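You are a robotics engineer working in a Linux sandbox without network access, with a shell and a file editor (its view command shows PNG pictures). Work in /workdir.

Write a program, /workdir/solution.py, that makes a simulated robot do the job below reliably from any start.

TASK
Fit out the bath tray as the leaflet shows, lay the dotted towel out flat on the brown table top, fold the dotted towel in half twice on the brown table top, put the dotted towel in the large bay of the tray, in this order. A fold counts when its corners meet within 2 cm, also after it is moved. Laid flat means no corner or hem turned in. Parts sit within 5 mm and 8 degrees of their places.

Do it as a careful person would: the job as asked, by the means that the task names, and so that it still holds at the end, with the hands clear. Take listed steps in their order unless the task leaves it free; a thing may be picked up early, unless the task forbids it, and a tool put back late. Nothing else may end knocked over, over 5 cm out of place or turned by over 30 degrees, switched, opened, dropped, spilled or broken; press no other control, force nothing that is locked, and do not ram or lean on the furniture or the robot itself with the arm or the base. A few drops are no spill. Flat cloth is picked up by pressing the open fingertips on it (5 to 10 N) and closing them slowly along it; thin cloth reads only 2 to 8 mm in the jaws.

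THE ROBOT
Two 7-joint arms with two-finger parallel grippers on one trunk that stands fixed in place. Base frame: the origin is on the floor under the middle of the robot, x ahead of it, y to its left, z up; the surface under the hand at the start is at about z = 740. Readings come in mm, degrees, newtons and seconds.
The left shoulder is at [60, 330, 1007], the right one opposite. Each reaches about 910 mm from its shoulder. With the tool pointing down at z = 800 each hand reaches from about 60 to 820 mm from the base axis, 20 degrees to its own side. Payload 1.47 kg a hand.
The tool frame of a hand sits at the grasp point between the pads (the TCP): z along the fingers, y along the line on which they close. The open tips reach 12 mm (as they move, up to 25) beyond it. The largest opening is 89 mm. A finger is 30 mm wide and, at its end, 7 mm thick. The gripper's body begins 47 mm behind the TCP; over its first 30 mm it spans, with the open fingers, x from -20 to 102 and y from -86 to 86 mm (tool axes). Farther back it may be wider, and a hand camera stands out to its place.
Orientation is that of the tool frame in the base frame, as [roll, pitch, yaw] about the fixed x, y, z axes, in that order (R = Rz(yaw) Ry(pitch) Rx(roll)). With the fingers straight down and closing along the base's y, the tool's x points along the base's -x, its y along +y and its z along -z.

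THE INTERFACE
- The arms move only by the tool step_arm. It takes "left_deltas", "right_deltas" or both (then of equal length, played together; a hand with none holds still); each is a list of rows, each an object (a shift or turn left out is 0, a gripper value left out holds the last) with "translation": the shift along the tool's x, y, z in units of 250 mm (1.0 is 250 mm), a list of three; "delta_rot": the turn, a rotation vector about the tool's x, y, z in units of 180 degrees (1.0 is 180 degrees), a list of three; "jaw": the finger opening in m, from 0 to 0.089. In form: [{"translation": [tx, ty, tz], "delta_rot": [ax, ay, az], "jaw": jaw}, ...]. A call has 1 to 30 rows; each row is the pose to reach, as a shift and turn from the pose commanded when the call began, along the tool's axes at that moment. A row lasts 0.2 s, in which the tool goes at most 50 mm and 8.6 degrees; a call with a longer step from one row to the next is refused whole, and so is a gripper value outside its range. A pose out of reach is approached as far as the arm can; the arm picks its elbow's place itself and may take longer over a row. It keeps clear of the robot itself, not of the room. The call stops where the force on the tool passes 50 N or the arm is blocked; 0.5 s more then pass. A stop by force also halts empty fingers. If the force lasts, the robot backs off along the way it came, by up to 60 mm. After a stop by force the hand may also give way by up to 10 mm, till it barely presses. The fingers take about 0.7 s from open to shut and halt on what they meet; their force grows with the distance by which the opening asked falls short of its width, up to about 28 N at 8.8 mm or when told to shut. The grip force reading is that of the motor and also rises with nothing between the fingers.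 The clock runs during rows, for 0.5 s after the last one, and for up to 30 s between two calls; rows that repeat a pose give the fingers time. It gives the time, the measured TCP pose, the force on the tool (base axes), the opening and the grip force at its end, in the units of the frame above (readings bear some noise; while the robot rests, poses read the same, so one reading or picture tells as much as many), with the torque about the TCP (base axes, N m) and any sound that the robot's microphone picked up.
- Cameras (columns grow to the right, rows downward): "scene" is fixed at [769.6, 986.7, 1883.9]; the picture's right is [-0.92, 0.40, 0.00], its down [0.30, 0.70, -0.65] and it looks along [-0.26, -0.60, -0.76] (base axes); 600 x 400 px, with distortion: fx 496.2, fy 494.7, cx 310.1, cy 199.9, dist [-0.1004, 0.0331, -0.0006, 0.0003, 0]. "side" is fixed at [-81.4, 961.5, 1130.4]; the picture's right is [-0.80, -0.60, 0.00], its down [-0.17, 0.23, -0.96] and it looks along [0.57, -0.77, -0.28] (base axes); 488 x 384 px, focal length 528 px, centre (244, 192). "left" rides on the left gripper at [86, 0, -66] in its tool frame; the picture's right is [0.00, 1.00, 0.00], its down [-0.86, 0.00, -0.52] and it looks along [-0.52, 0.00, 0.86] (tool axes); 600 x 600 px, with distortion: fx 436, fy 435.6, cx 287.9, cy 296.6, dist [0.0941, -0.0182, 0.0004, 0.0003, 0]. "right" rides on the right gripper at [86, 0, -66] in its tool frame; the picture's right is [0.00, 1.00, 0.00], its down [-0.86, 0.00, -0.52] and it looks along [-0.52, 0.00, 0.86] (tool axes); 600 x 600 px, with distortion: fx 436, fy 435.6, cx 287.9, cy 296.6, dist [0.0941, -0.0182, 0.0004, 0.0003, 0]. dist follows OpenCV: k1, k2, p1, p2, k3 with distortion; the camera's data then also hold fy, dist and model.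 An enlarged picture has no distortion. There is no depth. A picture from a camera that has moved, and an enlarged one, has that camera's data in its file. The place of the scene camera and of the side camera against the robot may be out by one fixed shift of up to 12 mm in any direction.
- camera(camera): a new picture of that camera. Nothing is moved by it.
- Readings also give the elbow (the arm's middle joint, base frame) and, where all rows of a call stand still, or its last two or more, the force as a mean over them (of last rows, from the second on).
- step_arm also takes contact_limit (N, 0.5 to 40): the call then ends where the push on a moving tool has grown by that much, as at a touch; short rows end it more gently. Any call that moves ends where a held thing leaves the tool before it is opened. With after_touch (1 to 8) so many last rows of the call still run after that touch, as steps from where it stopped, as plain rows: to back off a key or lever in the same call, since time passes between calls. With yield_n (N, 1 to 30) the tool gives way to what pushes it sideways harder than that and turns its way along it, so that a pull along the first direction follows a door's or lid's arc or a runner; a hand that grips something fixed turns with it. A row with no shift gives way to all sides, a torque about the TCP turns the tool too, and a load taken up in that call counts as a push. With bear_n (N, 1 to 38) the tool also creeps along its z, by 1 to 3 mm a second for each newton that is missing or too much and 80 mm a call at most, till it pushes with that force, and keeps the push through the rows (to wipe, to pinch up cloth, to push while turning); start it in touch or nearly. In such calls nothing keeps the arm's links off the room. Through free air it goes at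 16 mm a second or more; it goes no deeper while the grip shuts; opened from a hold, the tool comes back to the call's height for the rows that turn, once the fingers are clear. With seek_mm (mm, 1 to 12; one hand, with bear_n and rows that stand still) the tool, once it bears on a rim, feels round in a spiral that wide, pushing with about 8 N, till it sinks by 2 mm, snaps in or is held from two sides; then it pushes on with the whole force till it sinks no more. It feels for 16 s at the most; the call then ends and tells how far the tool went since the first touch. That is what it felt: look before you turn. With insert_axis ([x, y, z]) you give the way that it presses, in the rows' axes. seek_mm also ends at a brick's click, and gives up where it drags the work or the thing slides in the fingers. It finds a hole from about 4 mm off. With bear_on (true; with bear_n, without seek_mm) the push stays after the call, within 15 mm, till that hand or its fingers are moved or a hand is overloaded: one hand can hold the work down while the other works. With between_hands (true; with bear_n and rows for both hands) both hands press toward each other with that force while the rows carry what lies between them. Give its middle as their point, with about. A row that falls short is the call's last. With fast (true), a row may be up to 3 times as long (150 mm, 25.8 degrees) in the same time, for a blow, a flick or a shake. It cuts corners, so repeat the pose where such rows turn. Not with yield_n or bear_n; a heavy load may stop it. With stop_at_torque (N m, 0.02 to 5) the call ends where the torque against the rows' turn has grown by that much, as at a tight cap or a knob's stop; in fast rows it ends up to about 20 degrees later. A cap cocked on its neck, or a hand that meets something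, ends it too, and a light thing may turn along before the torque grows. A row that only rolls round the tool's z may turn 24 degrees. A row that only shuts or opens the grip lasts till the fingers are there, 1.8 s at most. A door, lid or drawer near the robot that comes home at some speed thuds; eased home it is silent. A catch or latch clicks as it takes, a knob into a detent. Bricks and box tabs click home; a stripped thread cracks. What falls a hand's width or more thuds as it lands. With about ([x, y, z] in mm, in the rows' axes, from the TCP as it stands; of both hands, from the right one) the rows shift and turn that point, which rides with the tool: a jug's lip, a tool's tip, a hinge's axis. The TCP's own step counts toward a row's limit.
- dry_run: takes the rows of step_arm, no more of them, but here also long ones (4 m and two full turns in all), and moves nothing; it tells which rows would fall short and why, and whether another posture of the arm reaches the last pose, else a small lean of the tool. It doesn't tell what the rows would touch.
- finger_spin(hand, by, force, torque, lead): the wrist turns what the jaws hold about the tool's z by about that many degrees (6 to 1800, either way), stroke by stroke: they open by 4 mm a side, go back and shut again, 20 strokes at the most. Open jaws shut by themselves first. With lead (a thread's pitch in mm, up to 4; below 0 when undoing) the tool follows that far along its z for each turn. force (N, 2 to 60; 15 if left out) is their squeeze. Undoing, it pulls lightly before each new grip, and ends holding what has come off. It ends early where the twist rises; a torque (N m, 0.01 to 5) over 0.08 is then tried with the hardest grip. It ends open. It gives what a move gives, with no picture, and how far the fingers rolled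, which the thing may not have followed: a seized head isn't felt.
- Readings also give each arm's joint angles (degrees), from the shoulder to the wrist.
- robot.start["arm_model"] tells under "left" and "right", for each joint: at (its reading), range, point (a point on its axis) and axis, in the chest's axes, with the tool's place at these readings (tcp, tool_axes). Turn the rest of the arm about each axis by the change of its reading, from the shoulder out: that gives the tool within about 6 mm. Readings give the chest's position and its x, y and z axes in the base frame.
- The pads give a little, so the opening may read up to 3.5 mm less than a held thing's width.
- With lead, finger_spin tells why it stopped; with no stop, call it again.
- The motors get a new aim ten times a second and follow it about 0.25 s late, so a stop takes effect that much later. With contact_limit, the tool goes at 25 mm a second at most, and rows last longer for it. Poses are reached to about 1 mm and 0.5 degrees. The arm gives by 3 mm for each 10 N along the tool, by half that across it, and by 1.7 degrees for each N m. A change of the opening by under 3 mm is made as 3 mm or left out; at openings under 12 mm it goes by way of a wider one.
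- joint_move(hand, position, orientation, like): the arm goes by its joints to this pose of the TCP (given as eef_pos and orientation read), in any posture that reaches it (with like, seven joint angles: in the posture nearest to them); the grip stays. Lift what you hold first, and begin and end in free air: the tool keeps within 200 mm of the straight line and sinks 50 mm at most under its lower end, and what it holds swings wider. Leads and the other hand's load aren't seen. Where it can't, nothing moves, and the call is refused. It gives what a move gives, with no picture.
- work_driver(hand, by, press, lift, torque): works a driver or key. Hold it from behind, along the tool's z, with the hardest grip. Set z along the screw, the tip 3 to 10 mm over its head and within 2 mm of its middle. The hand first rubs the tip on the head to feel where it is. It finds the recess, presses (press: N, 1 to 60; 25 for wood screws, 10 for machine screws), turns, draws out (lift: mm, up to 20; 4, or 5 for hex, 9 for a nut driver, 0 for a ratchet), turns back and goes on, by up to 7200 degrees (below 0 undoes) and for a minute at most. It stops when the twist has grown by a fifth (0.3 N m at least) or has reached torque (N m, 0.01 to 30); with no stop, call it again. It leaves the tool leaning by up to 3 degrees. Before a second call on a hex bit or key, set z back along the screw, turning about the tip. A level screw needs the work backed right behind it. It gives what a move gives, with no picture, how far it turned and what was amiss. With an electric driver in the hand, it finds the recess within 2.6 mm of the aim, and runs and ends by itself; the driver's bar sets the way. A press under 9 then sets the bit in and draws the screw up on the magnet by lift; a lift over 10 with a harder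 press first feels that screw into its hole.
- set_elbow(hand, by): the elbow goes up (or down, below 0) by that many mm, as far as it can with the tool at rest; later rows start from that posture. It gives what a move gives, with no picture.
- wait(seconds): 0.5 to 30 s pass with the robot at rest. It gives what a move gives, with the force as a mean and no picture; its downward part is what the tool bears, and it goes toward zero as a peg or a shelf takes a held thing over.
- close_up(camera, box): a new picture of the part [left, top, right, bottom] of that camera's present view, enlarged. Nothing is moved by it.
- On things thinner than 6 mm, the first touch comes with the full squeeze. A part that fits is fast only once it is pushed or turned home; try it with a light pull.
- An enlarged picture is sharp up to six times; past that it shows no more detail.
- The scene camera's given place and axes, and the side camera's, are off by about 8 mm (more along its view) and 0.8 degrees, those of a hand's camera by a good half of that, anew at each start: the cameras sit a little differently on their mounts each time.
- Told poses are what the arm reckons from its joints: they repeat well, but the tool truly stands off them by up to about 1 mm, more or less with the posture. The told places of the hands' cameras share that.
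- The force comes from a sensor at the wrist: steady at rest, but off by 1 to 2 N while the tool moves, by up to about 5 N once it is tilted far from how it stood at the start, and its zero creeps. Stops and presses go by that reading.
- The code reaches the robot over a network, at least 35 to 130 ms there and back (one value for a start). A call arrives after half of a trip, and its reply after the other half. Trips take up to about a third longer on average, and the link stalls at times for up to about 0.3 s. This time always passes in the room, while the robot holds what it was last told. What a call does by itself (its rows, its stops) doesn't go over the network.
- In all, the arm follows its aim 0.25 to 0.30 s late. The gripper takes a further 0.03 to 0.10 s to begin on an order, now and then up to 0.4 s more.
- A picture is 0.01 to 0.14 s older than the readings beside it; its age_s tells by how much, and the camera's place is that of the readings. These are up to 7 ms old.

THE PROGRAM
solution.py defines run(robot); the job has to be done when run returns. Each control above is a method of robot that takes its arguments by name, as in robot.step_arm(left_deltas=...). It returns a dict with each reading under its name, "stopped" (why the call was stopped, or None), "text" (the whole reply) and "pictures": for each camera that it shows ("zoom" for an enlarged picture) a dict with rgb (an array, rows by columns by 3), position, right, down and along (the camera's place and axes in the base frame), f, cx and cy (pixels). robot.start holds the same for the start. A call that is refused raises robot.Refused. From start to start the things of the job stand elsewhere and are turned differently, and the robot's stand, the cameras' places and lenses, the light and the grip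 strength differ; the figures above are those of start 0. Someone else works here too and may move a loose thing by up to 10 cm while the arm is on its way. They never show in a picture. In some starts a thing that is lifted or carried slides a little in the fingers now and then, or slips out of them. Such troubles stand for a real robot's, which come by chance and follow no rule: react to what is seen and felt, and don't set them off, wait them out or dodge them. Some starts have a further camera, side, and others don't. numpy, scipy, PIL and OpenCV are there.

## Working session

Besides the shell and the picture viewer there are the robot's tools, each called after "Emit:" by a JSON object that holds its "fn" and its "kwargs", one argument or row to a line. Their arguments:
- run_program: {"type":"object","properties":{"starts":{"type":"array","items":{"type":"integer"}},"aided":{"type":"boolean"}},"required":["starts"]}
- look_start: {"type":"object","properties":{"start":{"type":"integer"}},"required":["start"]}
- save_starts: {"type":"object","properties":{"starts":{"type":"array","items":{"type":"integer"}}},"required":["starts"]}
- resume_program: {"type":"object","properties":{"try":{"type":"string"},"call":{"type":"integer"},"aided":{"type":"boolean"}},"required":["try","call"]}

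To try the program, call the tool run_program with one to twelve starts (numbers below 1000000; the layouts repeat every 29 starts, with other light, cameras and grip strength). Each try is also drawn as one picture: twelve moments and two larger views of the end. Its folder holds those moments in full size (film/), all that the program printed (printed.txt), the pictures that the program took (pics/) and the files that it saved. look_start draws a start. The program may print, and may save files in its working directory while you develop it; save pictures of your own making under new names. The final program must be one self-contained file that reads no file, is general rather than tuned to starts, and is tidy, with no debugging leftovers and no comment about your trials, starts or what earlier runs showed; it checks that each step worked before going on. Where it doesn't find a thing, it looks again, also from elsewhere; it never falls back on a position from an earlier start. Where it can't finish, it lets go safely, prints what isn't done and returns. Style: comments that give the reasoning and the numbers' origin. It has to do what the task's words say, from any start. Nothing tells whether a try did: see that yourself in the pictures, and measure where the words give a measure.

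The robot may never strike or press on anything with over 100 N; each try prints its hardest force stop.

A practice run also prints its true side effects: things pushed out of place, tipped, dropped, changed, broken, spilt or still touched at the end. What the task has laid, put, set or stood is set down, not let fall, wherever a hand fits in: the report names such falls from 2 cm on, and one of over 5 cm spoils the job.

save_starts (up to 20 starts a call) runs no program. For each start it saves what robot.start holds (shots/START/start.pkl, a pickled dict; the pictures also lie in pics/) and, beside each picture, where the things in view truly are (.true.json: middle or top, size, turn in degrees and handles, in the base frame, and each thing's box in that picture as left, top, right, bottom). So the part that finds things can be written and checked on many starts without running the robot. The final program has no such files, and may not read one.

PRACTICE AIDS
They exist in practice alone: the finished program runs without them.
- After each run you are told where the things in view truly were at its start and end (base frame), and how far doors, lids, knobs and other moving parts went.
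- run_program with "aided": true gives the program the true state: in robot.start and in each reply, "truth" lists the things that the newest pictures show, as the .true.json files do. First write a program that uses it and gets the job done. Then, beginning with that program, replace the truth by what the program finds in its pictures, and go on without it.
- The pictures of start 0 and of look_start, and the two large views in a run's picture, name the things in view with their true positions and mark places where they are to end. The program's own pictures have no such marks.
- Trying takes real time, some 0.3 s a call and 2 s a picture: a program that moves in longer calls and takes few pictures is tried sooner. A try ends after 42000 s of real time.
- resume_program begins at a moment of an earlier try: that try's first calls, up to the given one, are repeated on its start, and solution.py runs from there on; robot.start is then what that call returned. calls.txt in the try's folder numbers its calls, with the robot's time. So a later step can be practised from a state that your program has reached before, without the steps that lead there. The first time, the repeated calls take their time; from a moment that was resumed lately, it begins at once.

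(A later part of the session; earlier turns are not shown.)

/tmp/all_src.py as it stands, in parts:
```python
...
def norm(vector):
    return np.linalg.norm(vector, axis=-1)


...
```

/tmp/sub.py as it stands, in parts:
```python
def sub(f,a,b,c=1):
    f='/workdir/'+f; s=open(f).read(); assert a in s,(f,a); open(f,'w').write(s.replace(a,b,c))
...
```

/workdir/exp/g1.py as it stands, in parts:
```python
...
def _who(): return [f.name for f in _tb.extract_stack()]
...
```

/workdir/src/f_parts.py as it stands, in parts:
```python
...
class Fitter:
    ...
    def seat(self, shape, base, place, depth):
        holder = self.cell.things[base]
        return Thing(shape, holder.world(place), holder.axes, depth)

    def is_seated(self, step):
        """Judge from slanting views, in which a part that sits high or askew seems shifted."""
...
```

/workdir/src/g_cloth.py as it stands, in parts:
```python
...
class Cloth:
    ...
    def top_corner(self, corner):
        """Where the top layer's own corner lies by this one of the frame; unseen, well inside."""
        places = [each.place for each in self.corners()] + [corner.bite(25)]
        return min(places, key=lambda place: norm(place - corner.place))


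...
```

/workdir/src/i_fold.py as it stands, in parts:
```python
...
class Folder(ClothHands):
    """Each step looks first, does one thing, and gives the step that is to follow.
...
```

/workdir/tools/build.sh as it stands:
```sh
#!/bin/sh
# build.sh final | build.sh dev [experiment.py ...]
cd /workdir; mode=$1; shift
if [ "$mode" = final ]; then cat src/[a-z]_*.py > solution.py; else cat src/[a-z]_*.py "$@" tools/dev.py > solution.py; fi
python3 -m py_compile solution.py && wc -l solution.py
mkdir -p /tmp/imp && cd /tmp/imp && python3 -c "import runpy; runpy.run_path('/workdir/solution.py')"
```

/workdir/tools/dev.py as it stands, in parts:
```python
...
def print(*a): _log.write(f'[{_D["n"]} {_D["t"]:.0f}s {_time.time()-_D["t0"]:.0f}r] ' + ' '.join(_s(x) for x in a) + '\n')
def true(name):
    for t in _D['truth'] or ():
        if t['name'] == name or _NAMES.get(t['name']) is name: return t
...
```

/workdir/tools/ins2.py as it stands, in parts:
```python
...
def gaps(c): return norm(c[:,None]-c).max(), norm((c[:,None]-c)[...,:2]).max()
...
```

```bash
cd /workdir && cat > exp/b7.py <<'E'

LIMIT, PICS = 5300, 0
_inspect = Folder.inspect
def _gaps():
    c = np.array(true('dotted towel')['own_corners'], float); return 'gap', norm(c[:, None] - c).max(), 'xy', norm((c[:, None] - c)[..., :2]).max()
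def inspect(self):
    r = _inspect(self)
    if true('dotted towel'): print('DONE' if r is None else 'NOTDONE', 'hems', self.by_hems, *_gaps())
    if r is None and not getattr(self, 'forced', 0) and _time.time() - _D['t0'] < 3000:
        self.forced = 1; print('FORCED'); return self.unfold
    return r
Folder.inspect = inspect
_gap = Folder.gap
def gap(self, cloth, corner, excess):
    r = _gap(self, cloth, corner, excess); print('  askew', r, cloth.top_corner(corner) - corner.place, corner.missing, excess); return r
Folder.gap = gap
_mr = Folder.may_refold
def may_refold(self):
    print('REFOLD', _who()[-2]); return _mr(self)
Folder.may_refold = may_refold
E
sh tools/build.sh final && (NOIRON=1 timeout 500 python3 tools/mocktest.py 2>&1 | tail -40); awk 'length>100{print FILENAME": "FNR}' src/*.py
```

```text
2874 solution.py
## 0 (295.0, -107.0) [630.  73.] [ 15. 180.] cpu 0.6 [45, 45]w [44, 44] [45]w [29] w [44] [45]g [-35.  -0.] sim 234 cpu 13
## 1 (345.0, -157.0) [683.  23.] [ 18. 180.] cpu 0.4 [45, 45]w [44, 44] [45]w [29] w [44] [45]g [-25.   0.] sim 233 cpu 12
## 2 (195.0, -107.0) [542. 113.] [ 27. 220.] cpu 0.5 [0, 35]w [44, 44] [0]w [29] w [44] 
    fold2 call 44 right [233. 131. 890.   0.  -0. -45.] gap 0[0]g [-35.   0.] sim 210 cpu 12
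## 3 (345.0, -207.0) [668.  33.] [  3. 240.] cpu 0.4 [45, 45]w [44, 44] [45]w [29] w [44] [45]g [-25.  -0.] sim 235 cpu 12
## 4 (395.0, -257.0) [721. -17.] [  6. 240.] cpu 0.4 [45, 45]w [44, 44] [45]w [29] w [44] [45]g [-15.   0.] sim 235 cpu 12
## 7 (395.0, -257.0) [733. -17.] [ 18. 240.] cpu 0.4 [45, 45]w [44, 44] [45]w [29] w [44] [45]g [-15.   0.] sim 235 cpu 13
## 9 (395.0, -157.0) [721. -17.] [  6. 140.] cpu 0.4 [45, 45]w [44, 44] [45]w [29] w [44] [45]g [-15.   0.] sim 231 cpu 12
## 10 (245.0, -257.0) [574.  83.] [  9. 340.] cpu 0.4 [35, 45]w [44, 44] [45]w [29] w [44] [35]g [-35.  -0.] sim 238 cpu 12
## 14 (295.0, -207.0) [642.  73.] [ 27. 280.] cpu 0.4 [45, 45]w [44, 44] [45]w [29] w [44] [45]g [-35.   0.] sim 237 cpu 12
## 16 (245.0, -157.0) [565.  83.] [  0. 240.] cpu 0.4 [35, 45]w [44, 44] [45]w [29] w [44] [35]g [-35.   0.] sim 236 cpu 12
## 17 (395.0, -207.0) [742. -27.] [ 27. 180.] cpu 0.4 [45, 45]w [44, 44] [45]w [29] w [44] [45]g [-15.  -0.] sim 233 cpu 12
## 20 (345.0, -207.0) [692.  33.] [ 27. 240.] cpu 0.4 [45, 45]w [44, 44] [45]w [29] w [44] [45]g [-25.  -0.] sim 235 cpu 13
## 21 (395.0, -307.0) [742. -27.] [ 27. 280.] cpu 0.4 [45, 45]w [44, 44] [45]w [29] w [44] [45]g [-15.  -0.] sim 237 cpu 12
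## 22 (395.0, -307.0) [718. -27.] [  3. 280.] cpu 0.4 [45, 45]w [44, 44] [45]w [29] w [44] [45]g [-15.  -0.] sim 237 cpu 13
## 23 (395.0, -257.0) [742. -17.] [ 27. 240.] cpu 0.4 [45, 45]w [44, 44] [45]w [29] w [44] [45]g [-15.   0.] sim 236 cpu 12
## 24 (395.0, -157.0) [742. -17.] [ 27. 140.] cpu 0.4 [45, 45]w [44, 44] [45]w [29] w [44] [45]g [-15.   0.] sim 231 cpu 12
## 26 (295.0, -207.0) [633.  73.] [ 18. 280.] cpu 0.4 [45, 45]w [44, 44] [45]w [29] w [44] [45]g [-35.   0.] sim 237 cpu 12
src/f_parts.py: 324
src/i_fold.py: 429
```

```bash
cd /workdir && grep -n "gap" tools/mock.py tools/mocktest.py | head; sed -n 324p src/f_parts.py; sed -n 429p src/i_fold.py; grep -n "def arms_meet" -A22 src/*.py
```

```text
tools/mock.py:32:                if g<2: s.log.append(f'call {s.n} {h} {s.p[h].round()} gap {g:.0f}')
            if norm(cell.lost.get(shape, 0) - self.seat(*step).centre) < 99 and self.is_seated(step):
        curled = [k for k in (0, 1) if gaps[k] > 13 and self.touch_ups.count(k) < 1 + (gaps[k] > 19)]
src/e_cell.py:51:def arms_meet(poses, margin=0):
src/e_cell.py-52-    """Seen from above, a wrist has to stay 130 from the other forearm, and the hands 8 apart."""
src/e_cell.py-53-    wrists = {hand: (pose[:3] - 247 * tool_axes(pose)[:, 2])[:2] for hand, pose in poses.items()}
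src/e_cell.py-54-    arms = min(norm(np.linspace(wrists[hand], shoulder(hand)[:2]) - wrists[OTHER[hand]]).min()
src/e_cell.py-55-               for hand in SIDE)
src/e_cell.py-56-    hands = clearance(poses['left'], 30, np.vstack(hand_parts(poses['right'], 30)), floor=False)
src/e_cell.py-57-    return min(arms - 130, hands - 8) < margin
src/e_cell.py-58-
src/e_cell.py-59-
src/e_cell.py-60-class Cell(Arms):
src/e_cell.py-61-    """The robot with its picture of the table."""
src/e_cell.py-62-
src/e_cell.py-63-    def __init__(self, robot):
src/e_cell.py-64-        super().__init__(robot)
src/e_cell.py-65-        self.cameras = {hand: Camera() for hand in SIDE}
src/e_cell.py-66-        self.things = {}                    # by shape, as last seen
src/e_cell.py-67-        self.loads = {}                     # by hand: the part it holds, in the tool's axes
src/e_cell.py-68-        self.lost = {}                      # by shape: where a missing part last was
src/e_cell.py-69-        self.leaflet = self.walls = np.empty((0, 3))
src/e_cell.py-70-        self.heap = np.empty((0, 3))        # points over the crumpled towel
src/e_cell.py-71-        self.table_edge = None
src/e_cell.py-72-
src/e_cell.py-73-    # Moving ------------------------------------------------------------------------------------
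```

```bash
cd /workdir && sed -n 316,330p src/f_parts.py && python3 - <<'E'
exec(open('/workdir/tools/sub.py').read())
sub('src/i_fold.py','''        curled = [k for k in (0, 1) if gaps[k] > 13 and self.touch_ups.count(k) < 1 + (gaps[k] > 19)]
''','''        curled = [k for k in (0, 1)
                  if gaps[k] > 13 and self.touch_ups.count(k) < 1 + (gaps[k] > 19)]
''')
sub('src/f_parts.py','''            if norm(cell.lost.get(shape, 0) - self.seat(*step).centre) < 99 and self.is_seated(step):
''','''            away = norm(cell.lost.get(shape, 0) - self.seat(*step).centre)
            if away < 99 and self.is_seated(step):
''')
E
sh tools/build.sh dev exp/r.py exp/g1.py exp/b7.py && cp -r src old/src_060
```

```text
        cell.lost[shape] = cell.things.pop(shape).centre
        return False

    def advance(self, step):
        """Do the next thing for this step's part; tells if it is now in its seat."""
        cell, (shape, base) = self.cell, step[:2]
        if shape not in cell.things:
            # It may have slipped out of the jaws right into its seat.
            if norm(cell.lost.get(shape, 0) - self.seat(*step).centre) < 99 and self.is_seated(step):
                return True
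            cell.find(shape)
        part, seat = cell.things[shape], self.seat(*step)
        plan = part.is_upright and self.plan_fitting(part, seat, base)
        if plan:
            self.pick('right', part, plan[0])
3096 solution.py
```

Emit:
{"fn": "run_program", "kwargs": {
  "starts": [464,465,466,467,468,469,470,471,472,473,474,475],
  "aided": true
}}

```text
start 464: the program ran to its end; ended at 1392 s after 614 calls; force stops 0; side effects: none; picture: runs/060_start464/film.png
truly, at the start (base frame, mm): bottle stand middle [387.0, 312.0, 765.0], turned 120.0 degrees; small shampoo bottle middle [572.0, 503.0, 785.0], turned -98.0 degrees; small conditioner bottle middle [422.0, 605.0, 785.0], turned 71.0 degrees; small body wash bottle middle [437.0, 496.0, 785.0], turned 69.0 degrees; blue soap dish middle [529.0, 281.0, 765.0], turned 45.0 degrees; yuzu soap middle [502.0, 423.0, 753.0], turned 2.0 degrees; dotted towel middle [505.0, 148.0, 762.0], its own corners [[503.0, 129.0, 741.0], [618.0, 114.0, 748.0], [429.0, 98.0, 772.0], [340.0, 139.0, 741.0]], 22% lying open; brown table top top [640.0, 50.0, 740.0], turned -90.0 degrees; large bay of the tray top [475.0, -280.0, 746.0], turned -90.0 degrees; cypress bath tray middle [475.0, -250.0, 761.0], turned -90.0 degrees
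truly, at the end (base frame, mm): bottle stand middle [524.0, -143.0, 771.0], turned 91.0 degrees; small shampoo bottle middle [572.0, -142.0, 791.0], turned -128.0 degrees; small conditioner bottle middle [524.0, -143.0, 791.0], turned 44.0 degrees; small body wash bottle middle [477.0, -144.0, 791.0], turned 71.0 degrees; blue soap dish middle [398.0, -144.0, 771.0], turned -90.0 degrees; yuzu soap middle [397.0, -145.0, 801.0], turned 90.0 degrees; dotted towel middle [488.0, -282.0, 750.0], its own corners [[396.0, -368.0, 747.0], [392.0, -360.0, 755.0], [389.0, -360.0, 757.0], [395.0, -359.0, 757.0]], 26% lying open; brown table top top [640.0, 50.0, 740.0], turned -90.0 degrees; large bay of the tray top [477.0, -281.0, 746.0], turned -90.0 degrees; cypress bath tray middle [477.0, -251.0, 761.0], turned -90.0 degrees

start 465: the program ran to its end; ended at 1446 s after 650 calls; force stops 0; side effects: none; picture: runs/060_start465/film.png
truly, at the start (base frame, mm): bottle stand middle [475.0, 253.0, 765.0], turned -165.0 degrees; small shampoo bottle middle [657.0, 261.0, 785.0], turned -13.0 degrees; small conditioner bottle middle [738.0, 443.0, 785.0], turned 142.0 degrees; small body wash bottle middle [469.0, 501.0, 785.0], turned 176.0 degrees; blue soap dish middle [559.0, 431.0, 765.0], turned 43.0 degrees; yuzu soap middle [603.0, 196.0, 753.0], turned -68.0 degrees; dotted towel middle [545.0, 60.0, 765.0], its own corners [[557.0, 73.0, 741.0], [678.0, 45.0, 750.0], [455.0, 60.0, 768.0], [382.0, 30.0, 742.0]], 22% lying open; brown table top top [690.0, 0.0, 740.0], turned -90.0 degrees; large bay of the tray top [525.0, -330.0, 746.0], turned -90.0 degrees; cypress bath tray middle [525.0, -300.0, 761.0], turned -90.0 degrees
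truly, at the end (base frame, mm): bottle stand middle [572.0, -192.0, 771.0], turned -90.0 degrees; small shampoo bottle middle [620.0, -192.0, 791.0], turned -80.0 degrees; small conditioner bottle middle [573.0, -191.0, 791.0], turned 82.0 degrees; small body wash bottle middle [525.0, -193.0, 791.0], turned 132.0 degrees; blue soap dish middle [447.0, -191.0, 771.0], turned -90.0 degrees; yuzu soap middle [446.0, -191.0, 801.0], turned -90.0 degrees; dotted towel middle [533.0, -330.0, 750.0], its own corners [[431.0, -401.0, 747.0], [436.0, -408.0, 747.0], [438.0, -412.0, 755.0], [428.0, -396.0, 751.0]], 27% lying open; brown table top top [690.0, 0.0, 740.0], turned -90.0 degrees; large bay of the tray top [525.0, -330.0, 746.0], turned -90.0 degrees; cypress bath tray middle [526.0, -300.0, 761.0], turned -90.0 degrees

start 466: the program ran to its end; ended at 1684 s after 751 calls; force stops 0; side effects: tenugui is still touched; picture: runs/060_start466/film.png
truly, at the start (base frame, mm): bottle stand middle [430.0, 383.0, 765.0], turned 119.0 degrees; small shampoo bottle middle [241.0, 450.0, 785.0], turned 43.0 degrees; small conditioner bottle middle [472.0, 263.0, 785.0], turned 93.0 degrees; small body wash bottle middle [323.0, 480.0, 785.0], turned 105.0 degrees; blue soap dish middle [708.0, 456.0, 765.0], turned -17.0 degrees; yuzu soap middle [423.0, 525.0, 753.0], turned -126.0 degrees; dotted towel middle [379.0, 52.0, 763.0], its own corners [[408.0, 62.0, 741.0], [503.0, 31.0, 752.0], [308.0, -28.0, 781.0], [230.0, 4.0, 741.0]], 23% lying open; brown table top top [540.0, 50.0, 740.0], turned -90.0 degrees; large bay of the tray top [375.0, -280.0, 746.0], turned -90.0 degrees; cypress bath tray middle [375.0, -250.0, 761.0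], turned -90.0 degrees; leaflet middle [717.0, 99.0, 873.0], turned -87.0 degrees
truly, at the end (base frame, mm): bottle stand middle [422.0, -146.0, 771.0], turned 90.0 degrees; small shampoo bottle middle [470.0, -146.0, 791.0], turned -17.0 degrees; small conditioner bottle middle [422.0, -146.0, 791.0], turned 33.0 degrees; small body wash bottle middle [373.0, -145.0, 791.0], turned 75.0 degrees; blue soap dish middle [298.0, -146.0, 771.0], turned 90.0 degrees; yuzu soap middle [296.0, -147.0, 801.0], turned -90.0 degrees; dotted towel middle [407.0, 302.0, 748.0], its own corners [[371.0, 408.0, 741.0], [517.0, 463.0, 762.0], [516.0, 138.0, 749.0], [289.0, 154.0, 748.0]], 56% lying open; brown table top top [540.0, 50.0, 740.0], turned -90.0 degrees; large bay of the tray top [376.0, -283.0, 746.0], turned -90.0 degrees; leaflet middle [717.0, 99.0, 873.0], turned -87.0 degrees; cypress bath tray middle [376.0, -253.0, 761.0], turned -90.0 degrees
EXC

start 467: the program ran to its end; ended at 1358 s after 606 calls; force stops 0; side effects: none; picture: runs/060_start467/film.png
truly, at the start (base frame, mm): bottle stand middle [371.0, 367.0, 765.0], turned 0.0 degrees; small shampoo bottle middle [577.0, 270.0, 785.0], turned 5.0 degrees; small conditioner bottle middle [598.0, 370.0, 785.0], turned 101.0 degrees; small body wash bottle middle [439.0, 326.0, 785.0], turned 166.0 degrees; blue soap dish middle [579.0, 184.0, 765.0], turned 110.0 degrees; yuzu soap middle [670.0, 406.0, 753.0], turned 116.0 degrees; dotted towel middle [523.0, -21.0, 762.0], its own corners [[533.0, -8.0, 741.0], [640.0, -30.0, 746.0], [456.0, -50.0, 767.0], [397.0, -94.0, 741.0]], 21% lying open; brown table top top [690.0, -50.0, 740.0], turned -90.0 degrees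; large bay of the tray top [525.0, -380.0, 746.0], turned -90.0 degrees; cypress bath tray middle [525.0, -350.0, 761.0], turned -90.0 degrees; leaflet middle [824.0, -162.0, 873.0], turned -81.0 degrees
truly, at the end (base frame, mm): bottle stand middle [572.0, -241.0, 771.0], turned 90.0 degrees; small shampoo bottle middle [620.0, -240.0, 791.0], turned -44.0 degrees; small conditioner bottle middle [571.0, -240.0, 791.0], turned 58.0 degrees; small body wash bottle middle [525.0, -241.0, 791.0], turned 133.0 degrees; blue soap dish middle [446.0, -242.0, 771.0], turned 90.0 degrees; yuzu soap middle [447.0, -242.0, 801.0], turned 89.0 degrees; dotted towel middle [537.0, -378.0, 750.0], its own corners [[437.0, -454.0, 756.0], [444.0, -458.0, 747.0], [444.0, -456.0, 765.0], [438.0, -449.0, 761.0]], 26% lying open; brown table top top [690.0, -50.0, 740.0], turned -90.0 degrees; large bay of the tray top [525.0, -380.0, 746.0], turned -90.0 degrees; cypress bath tray middle [525.0, -350.0, 761.0], turned -90.0 degrees

start 468: the program ran to its end; ended at 1599 s after 701 calls; force stops 0; side effects: none; picture: runs/060_start468/film.png
truly, at the start (base frame, mm): bottle stand middle [465.0, 158.0, 765.0], turned 16.0 degrees; small shampoo bottle middle [661.0, 404.0, 785.0], turned -16.0 degrees; small conditioner bottle middle [546.0, 96.0, 785.0], turned -80.0 degrees; small body wash bottle middle [483.0, 293.0, 785.0], turned -110.0 degrees; blue soap dish middle [656.0, 152.0, 765.0], turned 83.0 degrees; yuzu soap middle [650.0, 247.0, 753.0], turned 53.0 degrees; dotted towel middle [608.0, -66.0, 762.0], its own corners [[630.0, -52.0, 741.0], [735.0, -116.0, 747.0], [554.0, -17.0, 769.0], [448.0, -56.0, 741.0]], 20% lying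 open; brown table top top [740.0, -100.0, 740.0], turned -90.0 degrees; large bay of the tray top [575.0, -430.0, 746.0], turned -90.0 degrees; cypress bath tray middle [575.0, -400.0, 761.0], turned -90.0 degrees; folded blue t-shirt middle [572.0, 975.0, 771.0], turned -89.0 degrees; folded blue t-shirt middle [575.0, 980.0, 750.0], turned -91.0 degrees
truly, at the end (base frame, mm): bottle stand middle [622.0, -290.0, 771.0], turned -90.0 degrees; small shampoo bottle middle [670.0, -289.0, 791.0], turned -63.0 degrees; small conditioner bottle middle [621.0, -290.0, 791.0], turned -117.0 degrees; small body wash bottle middle [574.0, -289.0, 791.0], turned -153.0 degrees; blue soap dish middle [497.0, -291.0, 771.0], turned 90.0 degrees; yuzu soap middle [498.0, -292.0, 801.0], turned 90.0 degrees; dotted towel middle [580.0, -431.0, 751.0], its own corners [[479.0, -507.0, 751.0], [484.0, -509.0, 756.0], [487.0, -516.0, 747.0], [481.0, -502.0, 747.0]], 26% lying open; brown table top top [740.0, -100.0, 740.0], turned -90.0 degrees; large bay of the tray top [575.0, -429.0, 746.0], turned -90.0 degrees; cypress bath tray middle [575.0, -399.0, 761.0], turned -90.0 degrees

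start 469: the program ran to its end; ended at 1523 s after 682 calls; force stops 0; side effects: tenugui is still touched; picture: runs/060_start469/film.png
truly, at the start (base frame, mm): bottle stand middle [411.0, 204.0, 765.0], turned 11.0 degrees; small shampoo bottle middle [676.0, 238.0, 785.0], turned 55.0 degrees; small conditioner bottle middle [750.0, 292.0, 785.0], turned -127.0 degrees; small body wash bottle middle [470.0, 394.0, 785.0], turned -3.0 degrees; blue soap dish middle [787.0, 185.0, 765.0], turned 159.0 degrees; yuzu soap middle [544.0, 242.0, 753.0], turned -62.0 degrees; dotted towel middle [601.0, -38.0, 762.0], its own corners [[603.0, -34.0, 741.0], [717.0, -81.0, 748.0], [509.0, -25.0, 756.0], [437.0, -36.0, 741.0]], 21% lying open; brown table top top [690.0, -100.0, 740.0], turned -90.0 degrees; large bay of the tray top [525.0, -430.0, 746.0], turned -90.0 degrees; cypress bath tray middle [525.0, -400.0, 761.0], turned -90.0 degrees; leaflet middle [830.0, -125.0, 873.0], turned -91.0 degrees
truly, at the end (base frame, mm): bottle stand middle [569.0, -291.0, 771.0], turned -90.0 degrees; small shampoo bottle middle [617.0, -290.0, 791.0], turned 10.0 degrees; small conditioner bottle middle [569.0, -290.0, 791.0], turned -171.0 degrees; small body wash bottle middle [520.0, -290.0, 791.0], turned -45.0 degrees; blue soap dish middle [444.0, -292.0, 771.0], turned 91.0 degrees; yuzu soap middle [443.0, -293.0, 801.0], turned -89.0 degrees; dotted towel middle [622.0, 299.0, 747.0], its own corners [[668.0, 49.0, 741.0], [525.0, 280.0, 766.0], [605.0, 438.0, 750.0], [572.0, 278.0, 751.0]], 39% lying open; brown table top top [690.0, -100.0, 740.0], turned -90.0 degrees; large bay of the tray top [524.0, -430.0, 746.0], turned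 -90.0 degrees
EXC

start 470: the program ran to its end; ended at 1515 s after 693 calls; force stops 0; side effects: tenugui is still touched; picture: runs/060_start470/film.png
truly, at the start (base frame, mm): bottle stand middle [536.0, 101.0, 765.0], turned -159.0 degrees; small shampoo bottle middle [421.0, 362.0, 785.0], turned 38.0 degrees; small conditioner bottle middle [629.0, 18.0, 785.0], turned 41.0 degrees; small body wash bottle middle [432.0, 275.0, 785.0], turned 84.0 degrees; blue soap dish middle [586.0, 311.0, 765.0], turned -67.0 degrees; yuzu soap middle [787.0, 86.0, 753.0], turned 163.0 degrees; dotted towel middle [554.0, -69.0, 762.0], its own corners [[581.0, -65.0, 741.0], [678.0, -70.0, 751.0], [495.0, -84.0, 766.0], [406.0, -128.0, 742.0]], 22% lying open; brown table top top [690.0, -150.0, 740.0], turned -90.0 degrees; large bay of the tray top [525.0, -480.0, 746.0], turned -90.0 degrees; cypress bath tray middle [525.0, -450.0, 761.0], turned -90.0 degrees
truly, at the end (base frame, mm): bottle stand middle [573.0, -343.0, 771.0], turned 89.0 degrees; small shampoo bottle middle [621.0, -343.0, 791.0], turned -9.0 degrees; small conditioner bottle middle [572.0, -342.0, 791.0], turned 9.0 degrees; small body wash bottle middle [526.0, -342.0, 791.0], turned 40.0 degrees; blue soap dish middle [449.0, -341.0, 771.0], turned -91.0 degrees; yuzu soap middle [449.0, -341.0, 801.0], turned 89.0 degrees; dotted towel middle [512.0, -10.0, 749.0], its own corners [[485.0, -196.0, 743.0], [453.0, -36.0, 741.0], [506.0, 181.0, 741.0], [542.0, 18.0, 741.0]], 40% lying open; brown table top top [690.0, -150.0, 740.0], turned -90.0 degrees; large bay of the tray top [524.0, -481.0, 746.0], turned -91.0 degrees; cypress bath tray middle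 [524.0, -451.0, 761.0], turned -91.0 degrees; leaflet middle [827.0, -294.0, 873.0], turned -81.0 degrees
EXC

start 471: the program ran to its end; ended at 1779 s after 794 calls; force stops 0; side effects: tenugui is still touched; picture: runs/060_start471/film.png
truly, at the start (base frame, mm): bottle stand middle [767.0, 445.0, 765.0], turned 135.0 degrees; small shampoo bottle middle [623.0, 425.0, 785.0], turned -60.0 degrees; small conditioner bottle middle [629.0, 133.0, 785.0], turned 141.0 degrees; small body wash bottle middle [724.0, 132.0, 785.0], turned 148.0 degrees; blue soap dish middle [531.0, 209.0, 765.0], turned 86.0 degrees; yuzu soap middle [486.0, 416.0, 753.0], turned 162.0 degrees; dotted towel middle [579.0, 29.0, 760.0], its own corners [[593.0, 45.0, 741.0], [706.0, -8.0, 757.0], [492.0, 23.0, 751.0], [407.0, 63.0, 743.0]], 24% lying open; brown table top top [740.0, -100.0, 740.0], turned -90.0 degrees; large bay of the tray top [575.0, -430.0, 746.0], turned -90.0 degrees; cypress bath tray middle [575.0, -400.0, 761.0], turned -90.0 degrees
truly, at the end (base frame, mm): bottle stand middle [623.0, -293.0, 771.0], turned 89.0 degrees; small shampoo bottle middle [671.0, -294.0, 791.0], turned -10.0 degrees; small conditioner bottle middle [622.0, -293.0, 791.0], turned 125.0 degrees; small body wash bottle middle [574.0, -293.0, 791.0], turned 134.0 degrees; blue soap dish middle [499.0, -291.0, 771.0], turned 89.0 degrees; yuzu soap middle [500.0, -291.0, 801.0], turned 90.0 degrees; dotted towel middle [484.0, 210.0, 999.0], its own corners [[514.0, 334.0, 989.0], [517.0, 418.0, 943.0], [518.0, 76.0, 815.0], [476.0, -11.0, 1087.0]], 21% lying open; brown table top top [740.0, -100.0, 740.0], turned -90.0 degrees
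EXC

start 472: the program ran to its end; ended at 2161 s after 990 calls; force stops 0; side effects: tenugui is still touched; picture: runs/060_start472/film.png
truly, at the start (base frame, mm): bottle stand middle [499.0, 284.0, 765.0], turned 146.0 degrees; small shampoo bottle middle [674.0, 412.0, 785.0], turned 40.0 degrees; small conditioner bottle middle [461.0, 438.0, 785.0], turned 30.0 degrees; small body wash bottle middle [487.0, 169.0, 785.0], turned 22.0 degrees; blue soap dish middle [714.0, 187.0, 765.0], turned 42.0 degrees; yuzu soap middle [810.0, 355.0, 753.0], turned 67.0 degrees; dotted towel middle [611.0, 74.0, 760.0], its own corners [[627.0, 72.0, 741.0], [716.0, 4.0, 750.0], [524.0, 58.0, 756.0], [457.0, 75.0, 741.0]], 23% lying open; brown table top top [740.0, 0.0, 740.0], turned -90.0 degrees; large bay of the tray top [575.0, -330.0, 746.0], turned -90.0 degrees; cypress bath tray middle [575.0, -300.0, 761.0], turned -90.0 degrees
truly, at the end (base frame, mm): bottle stand middle [626.0, -191.0, 771.0], turned 89.0 degrees; small shampoo bottle middle [674.0, -191.0, 791.0], turned 9.0 degrees; small conditioner bottle middle [625.0, -190.0, 791.0], turned -2.0 degrees; small body wash bottle middle [577.0, -190.0, 791.0], turned -13.0 degrees; blue soap dish middle [501.0, -188.0, 771.0], turned 89.0 degrees; yuzu soap middle [499.0, -192.0, 809.0], turned 90.0 degrees; dotted towel middle [476.0, 153.0, 986.0], its own corners [[487.0, 349.0, 1086.0], [442.0, 212.0, 850.0], [460.0, 56.0, 1022.0], [487.0, 27.0, 1074.0]], 28% lying open; large bay of the tray top [574.0, -328.0, 746.0], turned -92.0 degrees
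EXC

start 473: the program ran to its end; ended at 1298 s after 567 calls; force stops 0; side effects: none; picture: runs/060_start473/film.png
truly, at the start (base frame, mm): bottle stand middle [690.0, 336.0, 765.0], turned -25.0 degrees; small shampoo bottle middle [536.0, 220.0, 785.0], turned 102.0 degrees; small conditioner bottle middle [474.0, 430.0, 785.0], turned 16.0 degrees; small body wash bottle middle [469.0, 172.0, 785.0], turned 85.0 degrees; blue soap dish middle [733.0, 496.0, 765.0], turned 137.0 degrees; yuzu soap middle [599.0, 505.0, 753.0], turned 58.0 degrees; dotted towel middle [604.0, 110.0, 760.0], its own corners [[617.0, 116.0, 741.0], [714.0, 52.0, 746.0], [512.0, 114.0, 765.0], [446.0, 110.0, 741.0]], 22% lying open; brown table top top [740.0, 0.0, 740.0], turned -90.0 degrees; large bay of the tray top [575.0, -330.0, 746.0], turned -90.0 degrees; cypress bath tray middle [575.0, -300.0, 761.0], turned -90.0 degrees; leaflet middle [836.0, -131.0, 873.0], turned -95.0 degrees
truly, at the end (base frame, mm): bottle stand middle [621.0, -192.0, 771.0], turned -90.0 degrees; small shampoo bottle middle [670.0, -192.0, 791.0], turned -123.0 degrees; small conditioner bottle middle [621.0, -193.0, 791.0], turned -11.0 degrees; small body wash bottle middle [573.0, -191.0, 791.0], turned 58.0 degrees; blue soap dish middle [496.0, -192.0, 771.0], turned -90.0 degrees; yuzu soap middle [496.0, -192.0, 801.0], turned 90.0 degrees; dotted towel middle [577.0, -336.0, 750.0], its own corners [[491.0, -421.0, 747.0], [480.0, -412.0, 747.0], [477.0, -415.0, 748.0], [487.0, -418.0, 755.0]], 26% lying open; brown table top top [740.0, 0.0, 740.0], turned -90.0 degrees; large bay of the tray top [575.0, -330.0, 746.0], turned -90.0 degrees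; cypress bath tray middle [575.0, -300.0, 761.0], turned -90.0 degrees; leaflet middle [837.0, -131.0, 873.0], turned -95.0 degrees

start 474: the program ran to its end; ended at 1667 s after 729 calls; force stops 0; side effects: none; picture: runs/060_start474/film.png
truly, at the start (base frame, mm): bottle stand middle [406.0, 431.0, 765.0], turned 99.0 degrees; small shampoo bottle middle [357.0, 284.0, 785.0], turned -132.0 degrees; small conditioner bottle middle [367.0, 171.0, 785.0], turned 108.0 degrees; small body wash bottle middle [614.0, 226.0, 785.0], turned 38.0 degrees; blue soap dish middle [747.0, 184.0, 765.0], turned -18.0 degrees; yuzu soap middle [534.0, 188.0, 753.0], turned -9.0 degrees; dotted towel middle [429.0, -46.0, 762.0], its own corners [[433.0, -50.0, 741.0], [547.0, -91.0, 749.0], [334.0, -64.0, 766.0], [267.0, -65.0, 741.0]], 23% lying open; brown table top top [590.0, -100.0, 740.0], turned -90.0 degrees; large bay of the tray top [425.0, -430.0, 746.0], turned -90.0 degrees; cypress bath tray middle [425.0, -400.0, 761.0], turned -90.0 degrees; leaflet middle [713.0, -130.0, 873.0], turned -87.0 degrees
truly, at the end (base frame, mm): bottle stand middle [473.0, -292.0, 771.0], turned 89.0 degrees; small shampoo bottle middle [521.0, -292.0, 791.0], turned 169.0 degrees; small conditioner bottle middle [472.0, -293.0, 791.0], turned 45.0 degrees; small body wash bottle middle [425.0, -292.0, 791.0], turned 25.0 degrees; blue soap dish middle [348.0, -292.0, 771.0], turned -90.0 degrees; yuzu soap middle [348.0, -293.0, 801.0], turned -91.0 degrees; dotted towel middle [371.0, -30.0, 744.0], its own corners [[466.0, 39.0, 763.0], [464.0, 46.0, 755.0], [468.0, 47.0, 745.0], [464.0, 42.0, 757.0]], 26% lying open; brown table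 top top [590.0, -100.0, 740.0], turned -90.0 degrees; large bay of the tray top [426.0, -431.0, 746.0], turned -90.0 degrees; leaflet middle [713.0, -130.0, 873.0], turned -87.0 degrees; cypress bath tray middle [426.0, -401.0, 761.0], turned -90.0 degrees
EXC

start 475: the program ran to its end; ended at 1770 s after 784 calls; force stops 0; side effects: tenugui is still touched; picture: runs/060_start475/film.png
truly, at the start (base frame, mm): bottle stand middle [627.0, 204.0, 765.0], turned 131.0 degrees; small shampoo bottle middle [782.0, 295.0, 785.0], turned 104.0 degrees; small conditioner bottle middle [763.0, 149.0, 785.0], turned 34.0 degrees; small body wash bottle middle [485.0, 423.0, 785.0], turned 142.0 degrees; blue soap dish middle [682.0, 416.0, 765.0], turned 177.0 degrees; yuzu soap middle [579.0, 482.0, 753.0], turned 63.0 degrees; dotted towel middle [607.0, -31.0, 764.0], its own corners [[638.0, -24.0, 741.0], [700.0, -104.0, 748.0], [512.0, -16.0, 771.0], [461.0, -7.0, 741.0]], 19% lying open; brown table top top [740.0, -50.0, 740.0], turned -90.0 degrees; large bay of the tray top [575.0, -380.0, 746.0], turned -90.0 degrees; cypress bath tray middle [575.0, -350.0, 761.0], turned -90.0 degrees; leaflet middle [903.0, -162.0, 873.0], turned -93.0 degrees
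truly, at the end (base frame, mm): bottle stand middle [622.0, -240.0, 771.0], turned 90.0 degrees; small shampoo bottle middle [670.0, -239.0, 791.0], turned 61.0 degrees; small conditioner bottle middle [621.0, -240.0, 791.0], turned -9.0 degrees; small body wash bottle middle [574.0, -241.0, 791.0], turned 113.0 degrees; blue soap dish middle [498.0, -239.0, 771.0], turned 90.0 degrees; yuzu soap middle [500.0, -237.0, 801.0], turned 90.0 degrees; dotted towel middle [481.0, 172.0, 743.0], its own corners [[371.0, -4.0, 759.0], [371.0, -6.0, 763.0], [447.0, 386.0, 754.0], [448.0, 383.0, 741.0]], 48% lying open; brown table top top [740.0, -50.0, 740.0], turned -90.0 degrees; large bay of the tray top [575.0, -378.0, 746.0], turned -90.0 degrees; cypress bath tray middle [575.0, -348.0, 761.0], turned -90.0 degrees; leaflet middle [903.0, -162.0, 873.0], turned -93.0 degrees
EXC
```

```bash
cd /workdir && python3 tools/seq.py '060_*'
```

```text
060_464 r3C l1 =439 | l0C =361 sm FOLD1(1219r) F2 ir F2 st sw st sw st sw st in NOTDONE[32.9/32.8 hems 2086r] UNFOLD(v82) rx D | lx !the_towel_has_moved. | l0 D | r3C l0 =349 sm ir sm ir sm sm FOLD1(2718r) F2 st sw st in DONE[14.6/10.6 3550r]
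060_465 r3C l1 =439 | l0C =348 sm ir sm FOLD1(1136r) F2 st sw st sw st sw st in DONE[101.1/101.0 hems 1974r] UNFOLD(v82) rx D | rx l1 =318 | lx rx rx !the_towel_slipped_out. D | r3 l0C =397 sm | l1C r2C =352 sm ir ir sm FOLD1(3331r) F2 st sw st in DONE[19.3/18.9 4026r]
060_466 r3? l1 =441 | l0C =349 sm ir sm FOLD1(1260r) F2 !the_right_hand_fell_short. F2 st UNFOLD(v78) r1 D | lxC rx =186 D | lxC rx =234 D | lx rx =310 | r2 l0? =440 | l1C =362 sm ir sm ir sm FOLD1(3265r) F2 !the_right_hand_fell_short. F2 ir F2 UNFOLD(v107) l0 r3 =322 sm UNFOLD(v112) lx rx =330 sm UNFOLD(v117) l0 r3 =322 sm | r2? l0C =380 sm | l0C r3? =316 | r2C l1? =309 | lx CUT
060_467 r3C l1 =439 | l0C =355 sm ir ir sm ir sm |near =335 sm ir sm ir sm sm FOLD1(1509r) F2 st sw st in DONE[13.5/6.7 2191r] UNFOLD(v85) r1? D | rx lx =367 sm | l1C r2C =342 sm ir sm FOLD1(2852r) F2 st sw st in DONE[18.1/10.8 3620r]
060_468 l3C r1C =440 | l2C =340 sm ir sm ir sm !the_right_hand_fell_short. sm sm |near =350 sm ir sm ir sm |near =347 sm ir sm ir sm sm FOLD1(1786r) F2 ir F2 st sw st in DONE[22.1/17.1 2459r] UNFOLD(v94) rx D | rx l2C =225 D | l2C rx =337 sm | l3C rx =255 | l2 r1 =351 sm FOLD1(3675r) F2 st sw st in DONE[15.2/15.2 4447r]
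060_469 r3C l1 =438 | l0 =359 sm ir ir sm FOLD1(1175r) F2 st sw st in DONE[16.7/13.0 1913r] UNFOLD(v76) r3? D | rxC lx =231 D | l0C r3C =351 sm | l1C rxC =412 | l0C =397 sm | l1? r3C =439 | l2C =250 | l1C =438 | l0C r3? =317 | l1C r3? =439 | l2C =241 | r0C l3 l3 =307 | lx =426 | r1 lxC CUT
060_470 r3C l1 l1? l1? !the_left_hand_does_not_get_h r3C lx =290 | lx =295 | l0C =340 sm ir sm FOLD1(1720r) F2 st sw st in DONE[13.0/9.8 2408r] UNFOLD(v85) r3? D | rx l0 =365 sm | l1C rx =303 | r3 l0C =348 sm | l1C rx =284 | l0 rxC =427 | l0 =435 | l3 =267 | rxC l3C =268 | lx =354 sm | l3 rx =214 D CUT
060_471 l3C r1 =440 | l2C =367 sm ir sm FOLD1(1387r) F2 ir F2 st sw st in DONE[18.7/14.3 2106r] UNFOLD(v104) rx D | l2C D | l2 r1C =363 sm | r0C l3? =310 | l2? =411 | l1? =248 | r3? l2C =282 | l1? r3 =432 | l0C =287 | l1? r3? =425 | lx r3? =375 sm | r2C lx =197 D | l0 r2? =351 sm | r3 lx CUT
060_472 r3? l1 l1? !the_move_was_stopped:_stoppe D r3? l1 =439 | l0C =362 sm | l1C r2C =349 sm ir sm sm FOLD1(2714r) F2 st UNFOLD(v229) r1? D | l0C rxC =273 | lx =327 sm | l0C rx =357 sm | rx l0C =305 | r3? l0C =361 sm | l0C r3 CUT
060_473 r3C l1 =439 | l0C =375 sm ir sm FOLD1(1199r) F2 st sw st in DONE[21.6/10.3 1931r] UNFOLD(v78) rx D | r3? l0C =347 sm | lx r2C =394 sm | r3C l0C =371 sm ir sm FOLD1(2890r) F2 st sw st in DONE[15.3/15.2 3659r]
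060_474 r3C l1 =441 | l0C =365 sm ir sm FOLD1(1193r) F2 st sw st in DONE[21.5/12.2 1942r] UNFOLD(v80) rx D | rx lx =209 D | r2C lx =356 sm | l0C rx =403 | r2 =440 | r3? =362 sm | r2 lx =167 D | r1? l3? =426 | r0C l3? =356 sm |near =347 sm ir ir sm FOLD1(4629r) F2 st sw CUT
060_475 l3C r1C !the_towel_slipped_out. D l3? rx =402 | l2C r1C =343 sm ir ir sm ir sm sm |near =342 sm sm FOLD1(1820r) F2 st sw st in DONE[20.2/9.8 2471r] UNFOLD(v94) rx D | l2? rx =162 D | l2? rx =167 D | l2? r0C =440 | r0C =439 | r1? =344 sm | r0C l3C =347 sm ir sm ir sm | r1C l2C =348 sm | r0C l3C =349 sm ir ir sm FOLD1(4924r) F2 CUT
```

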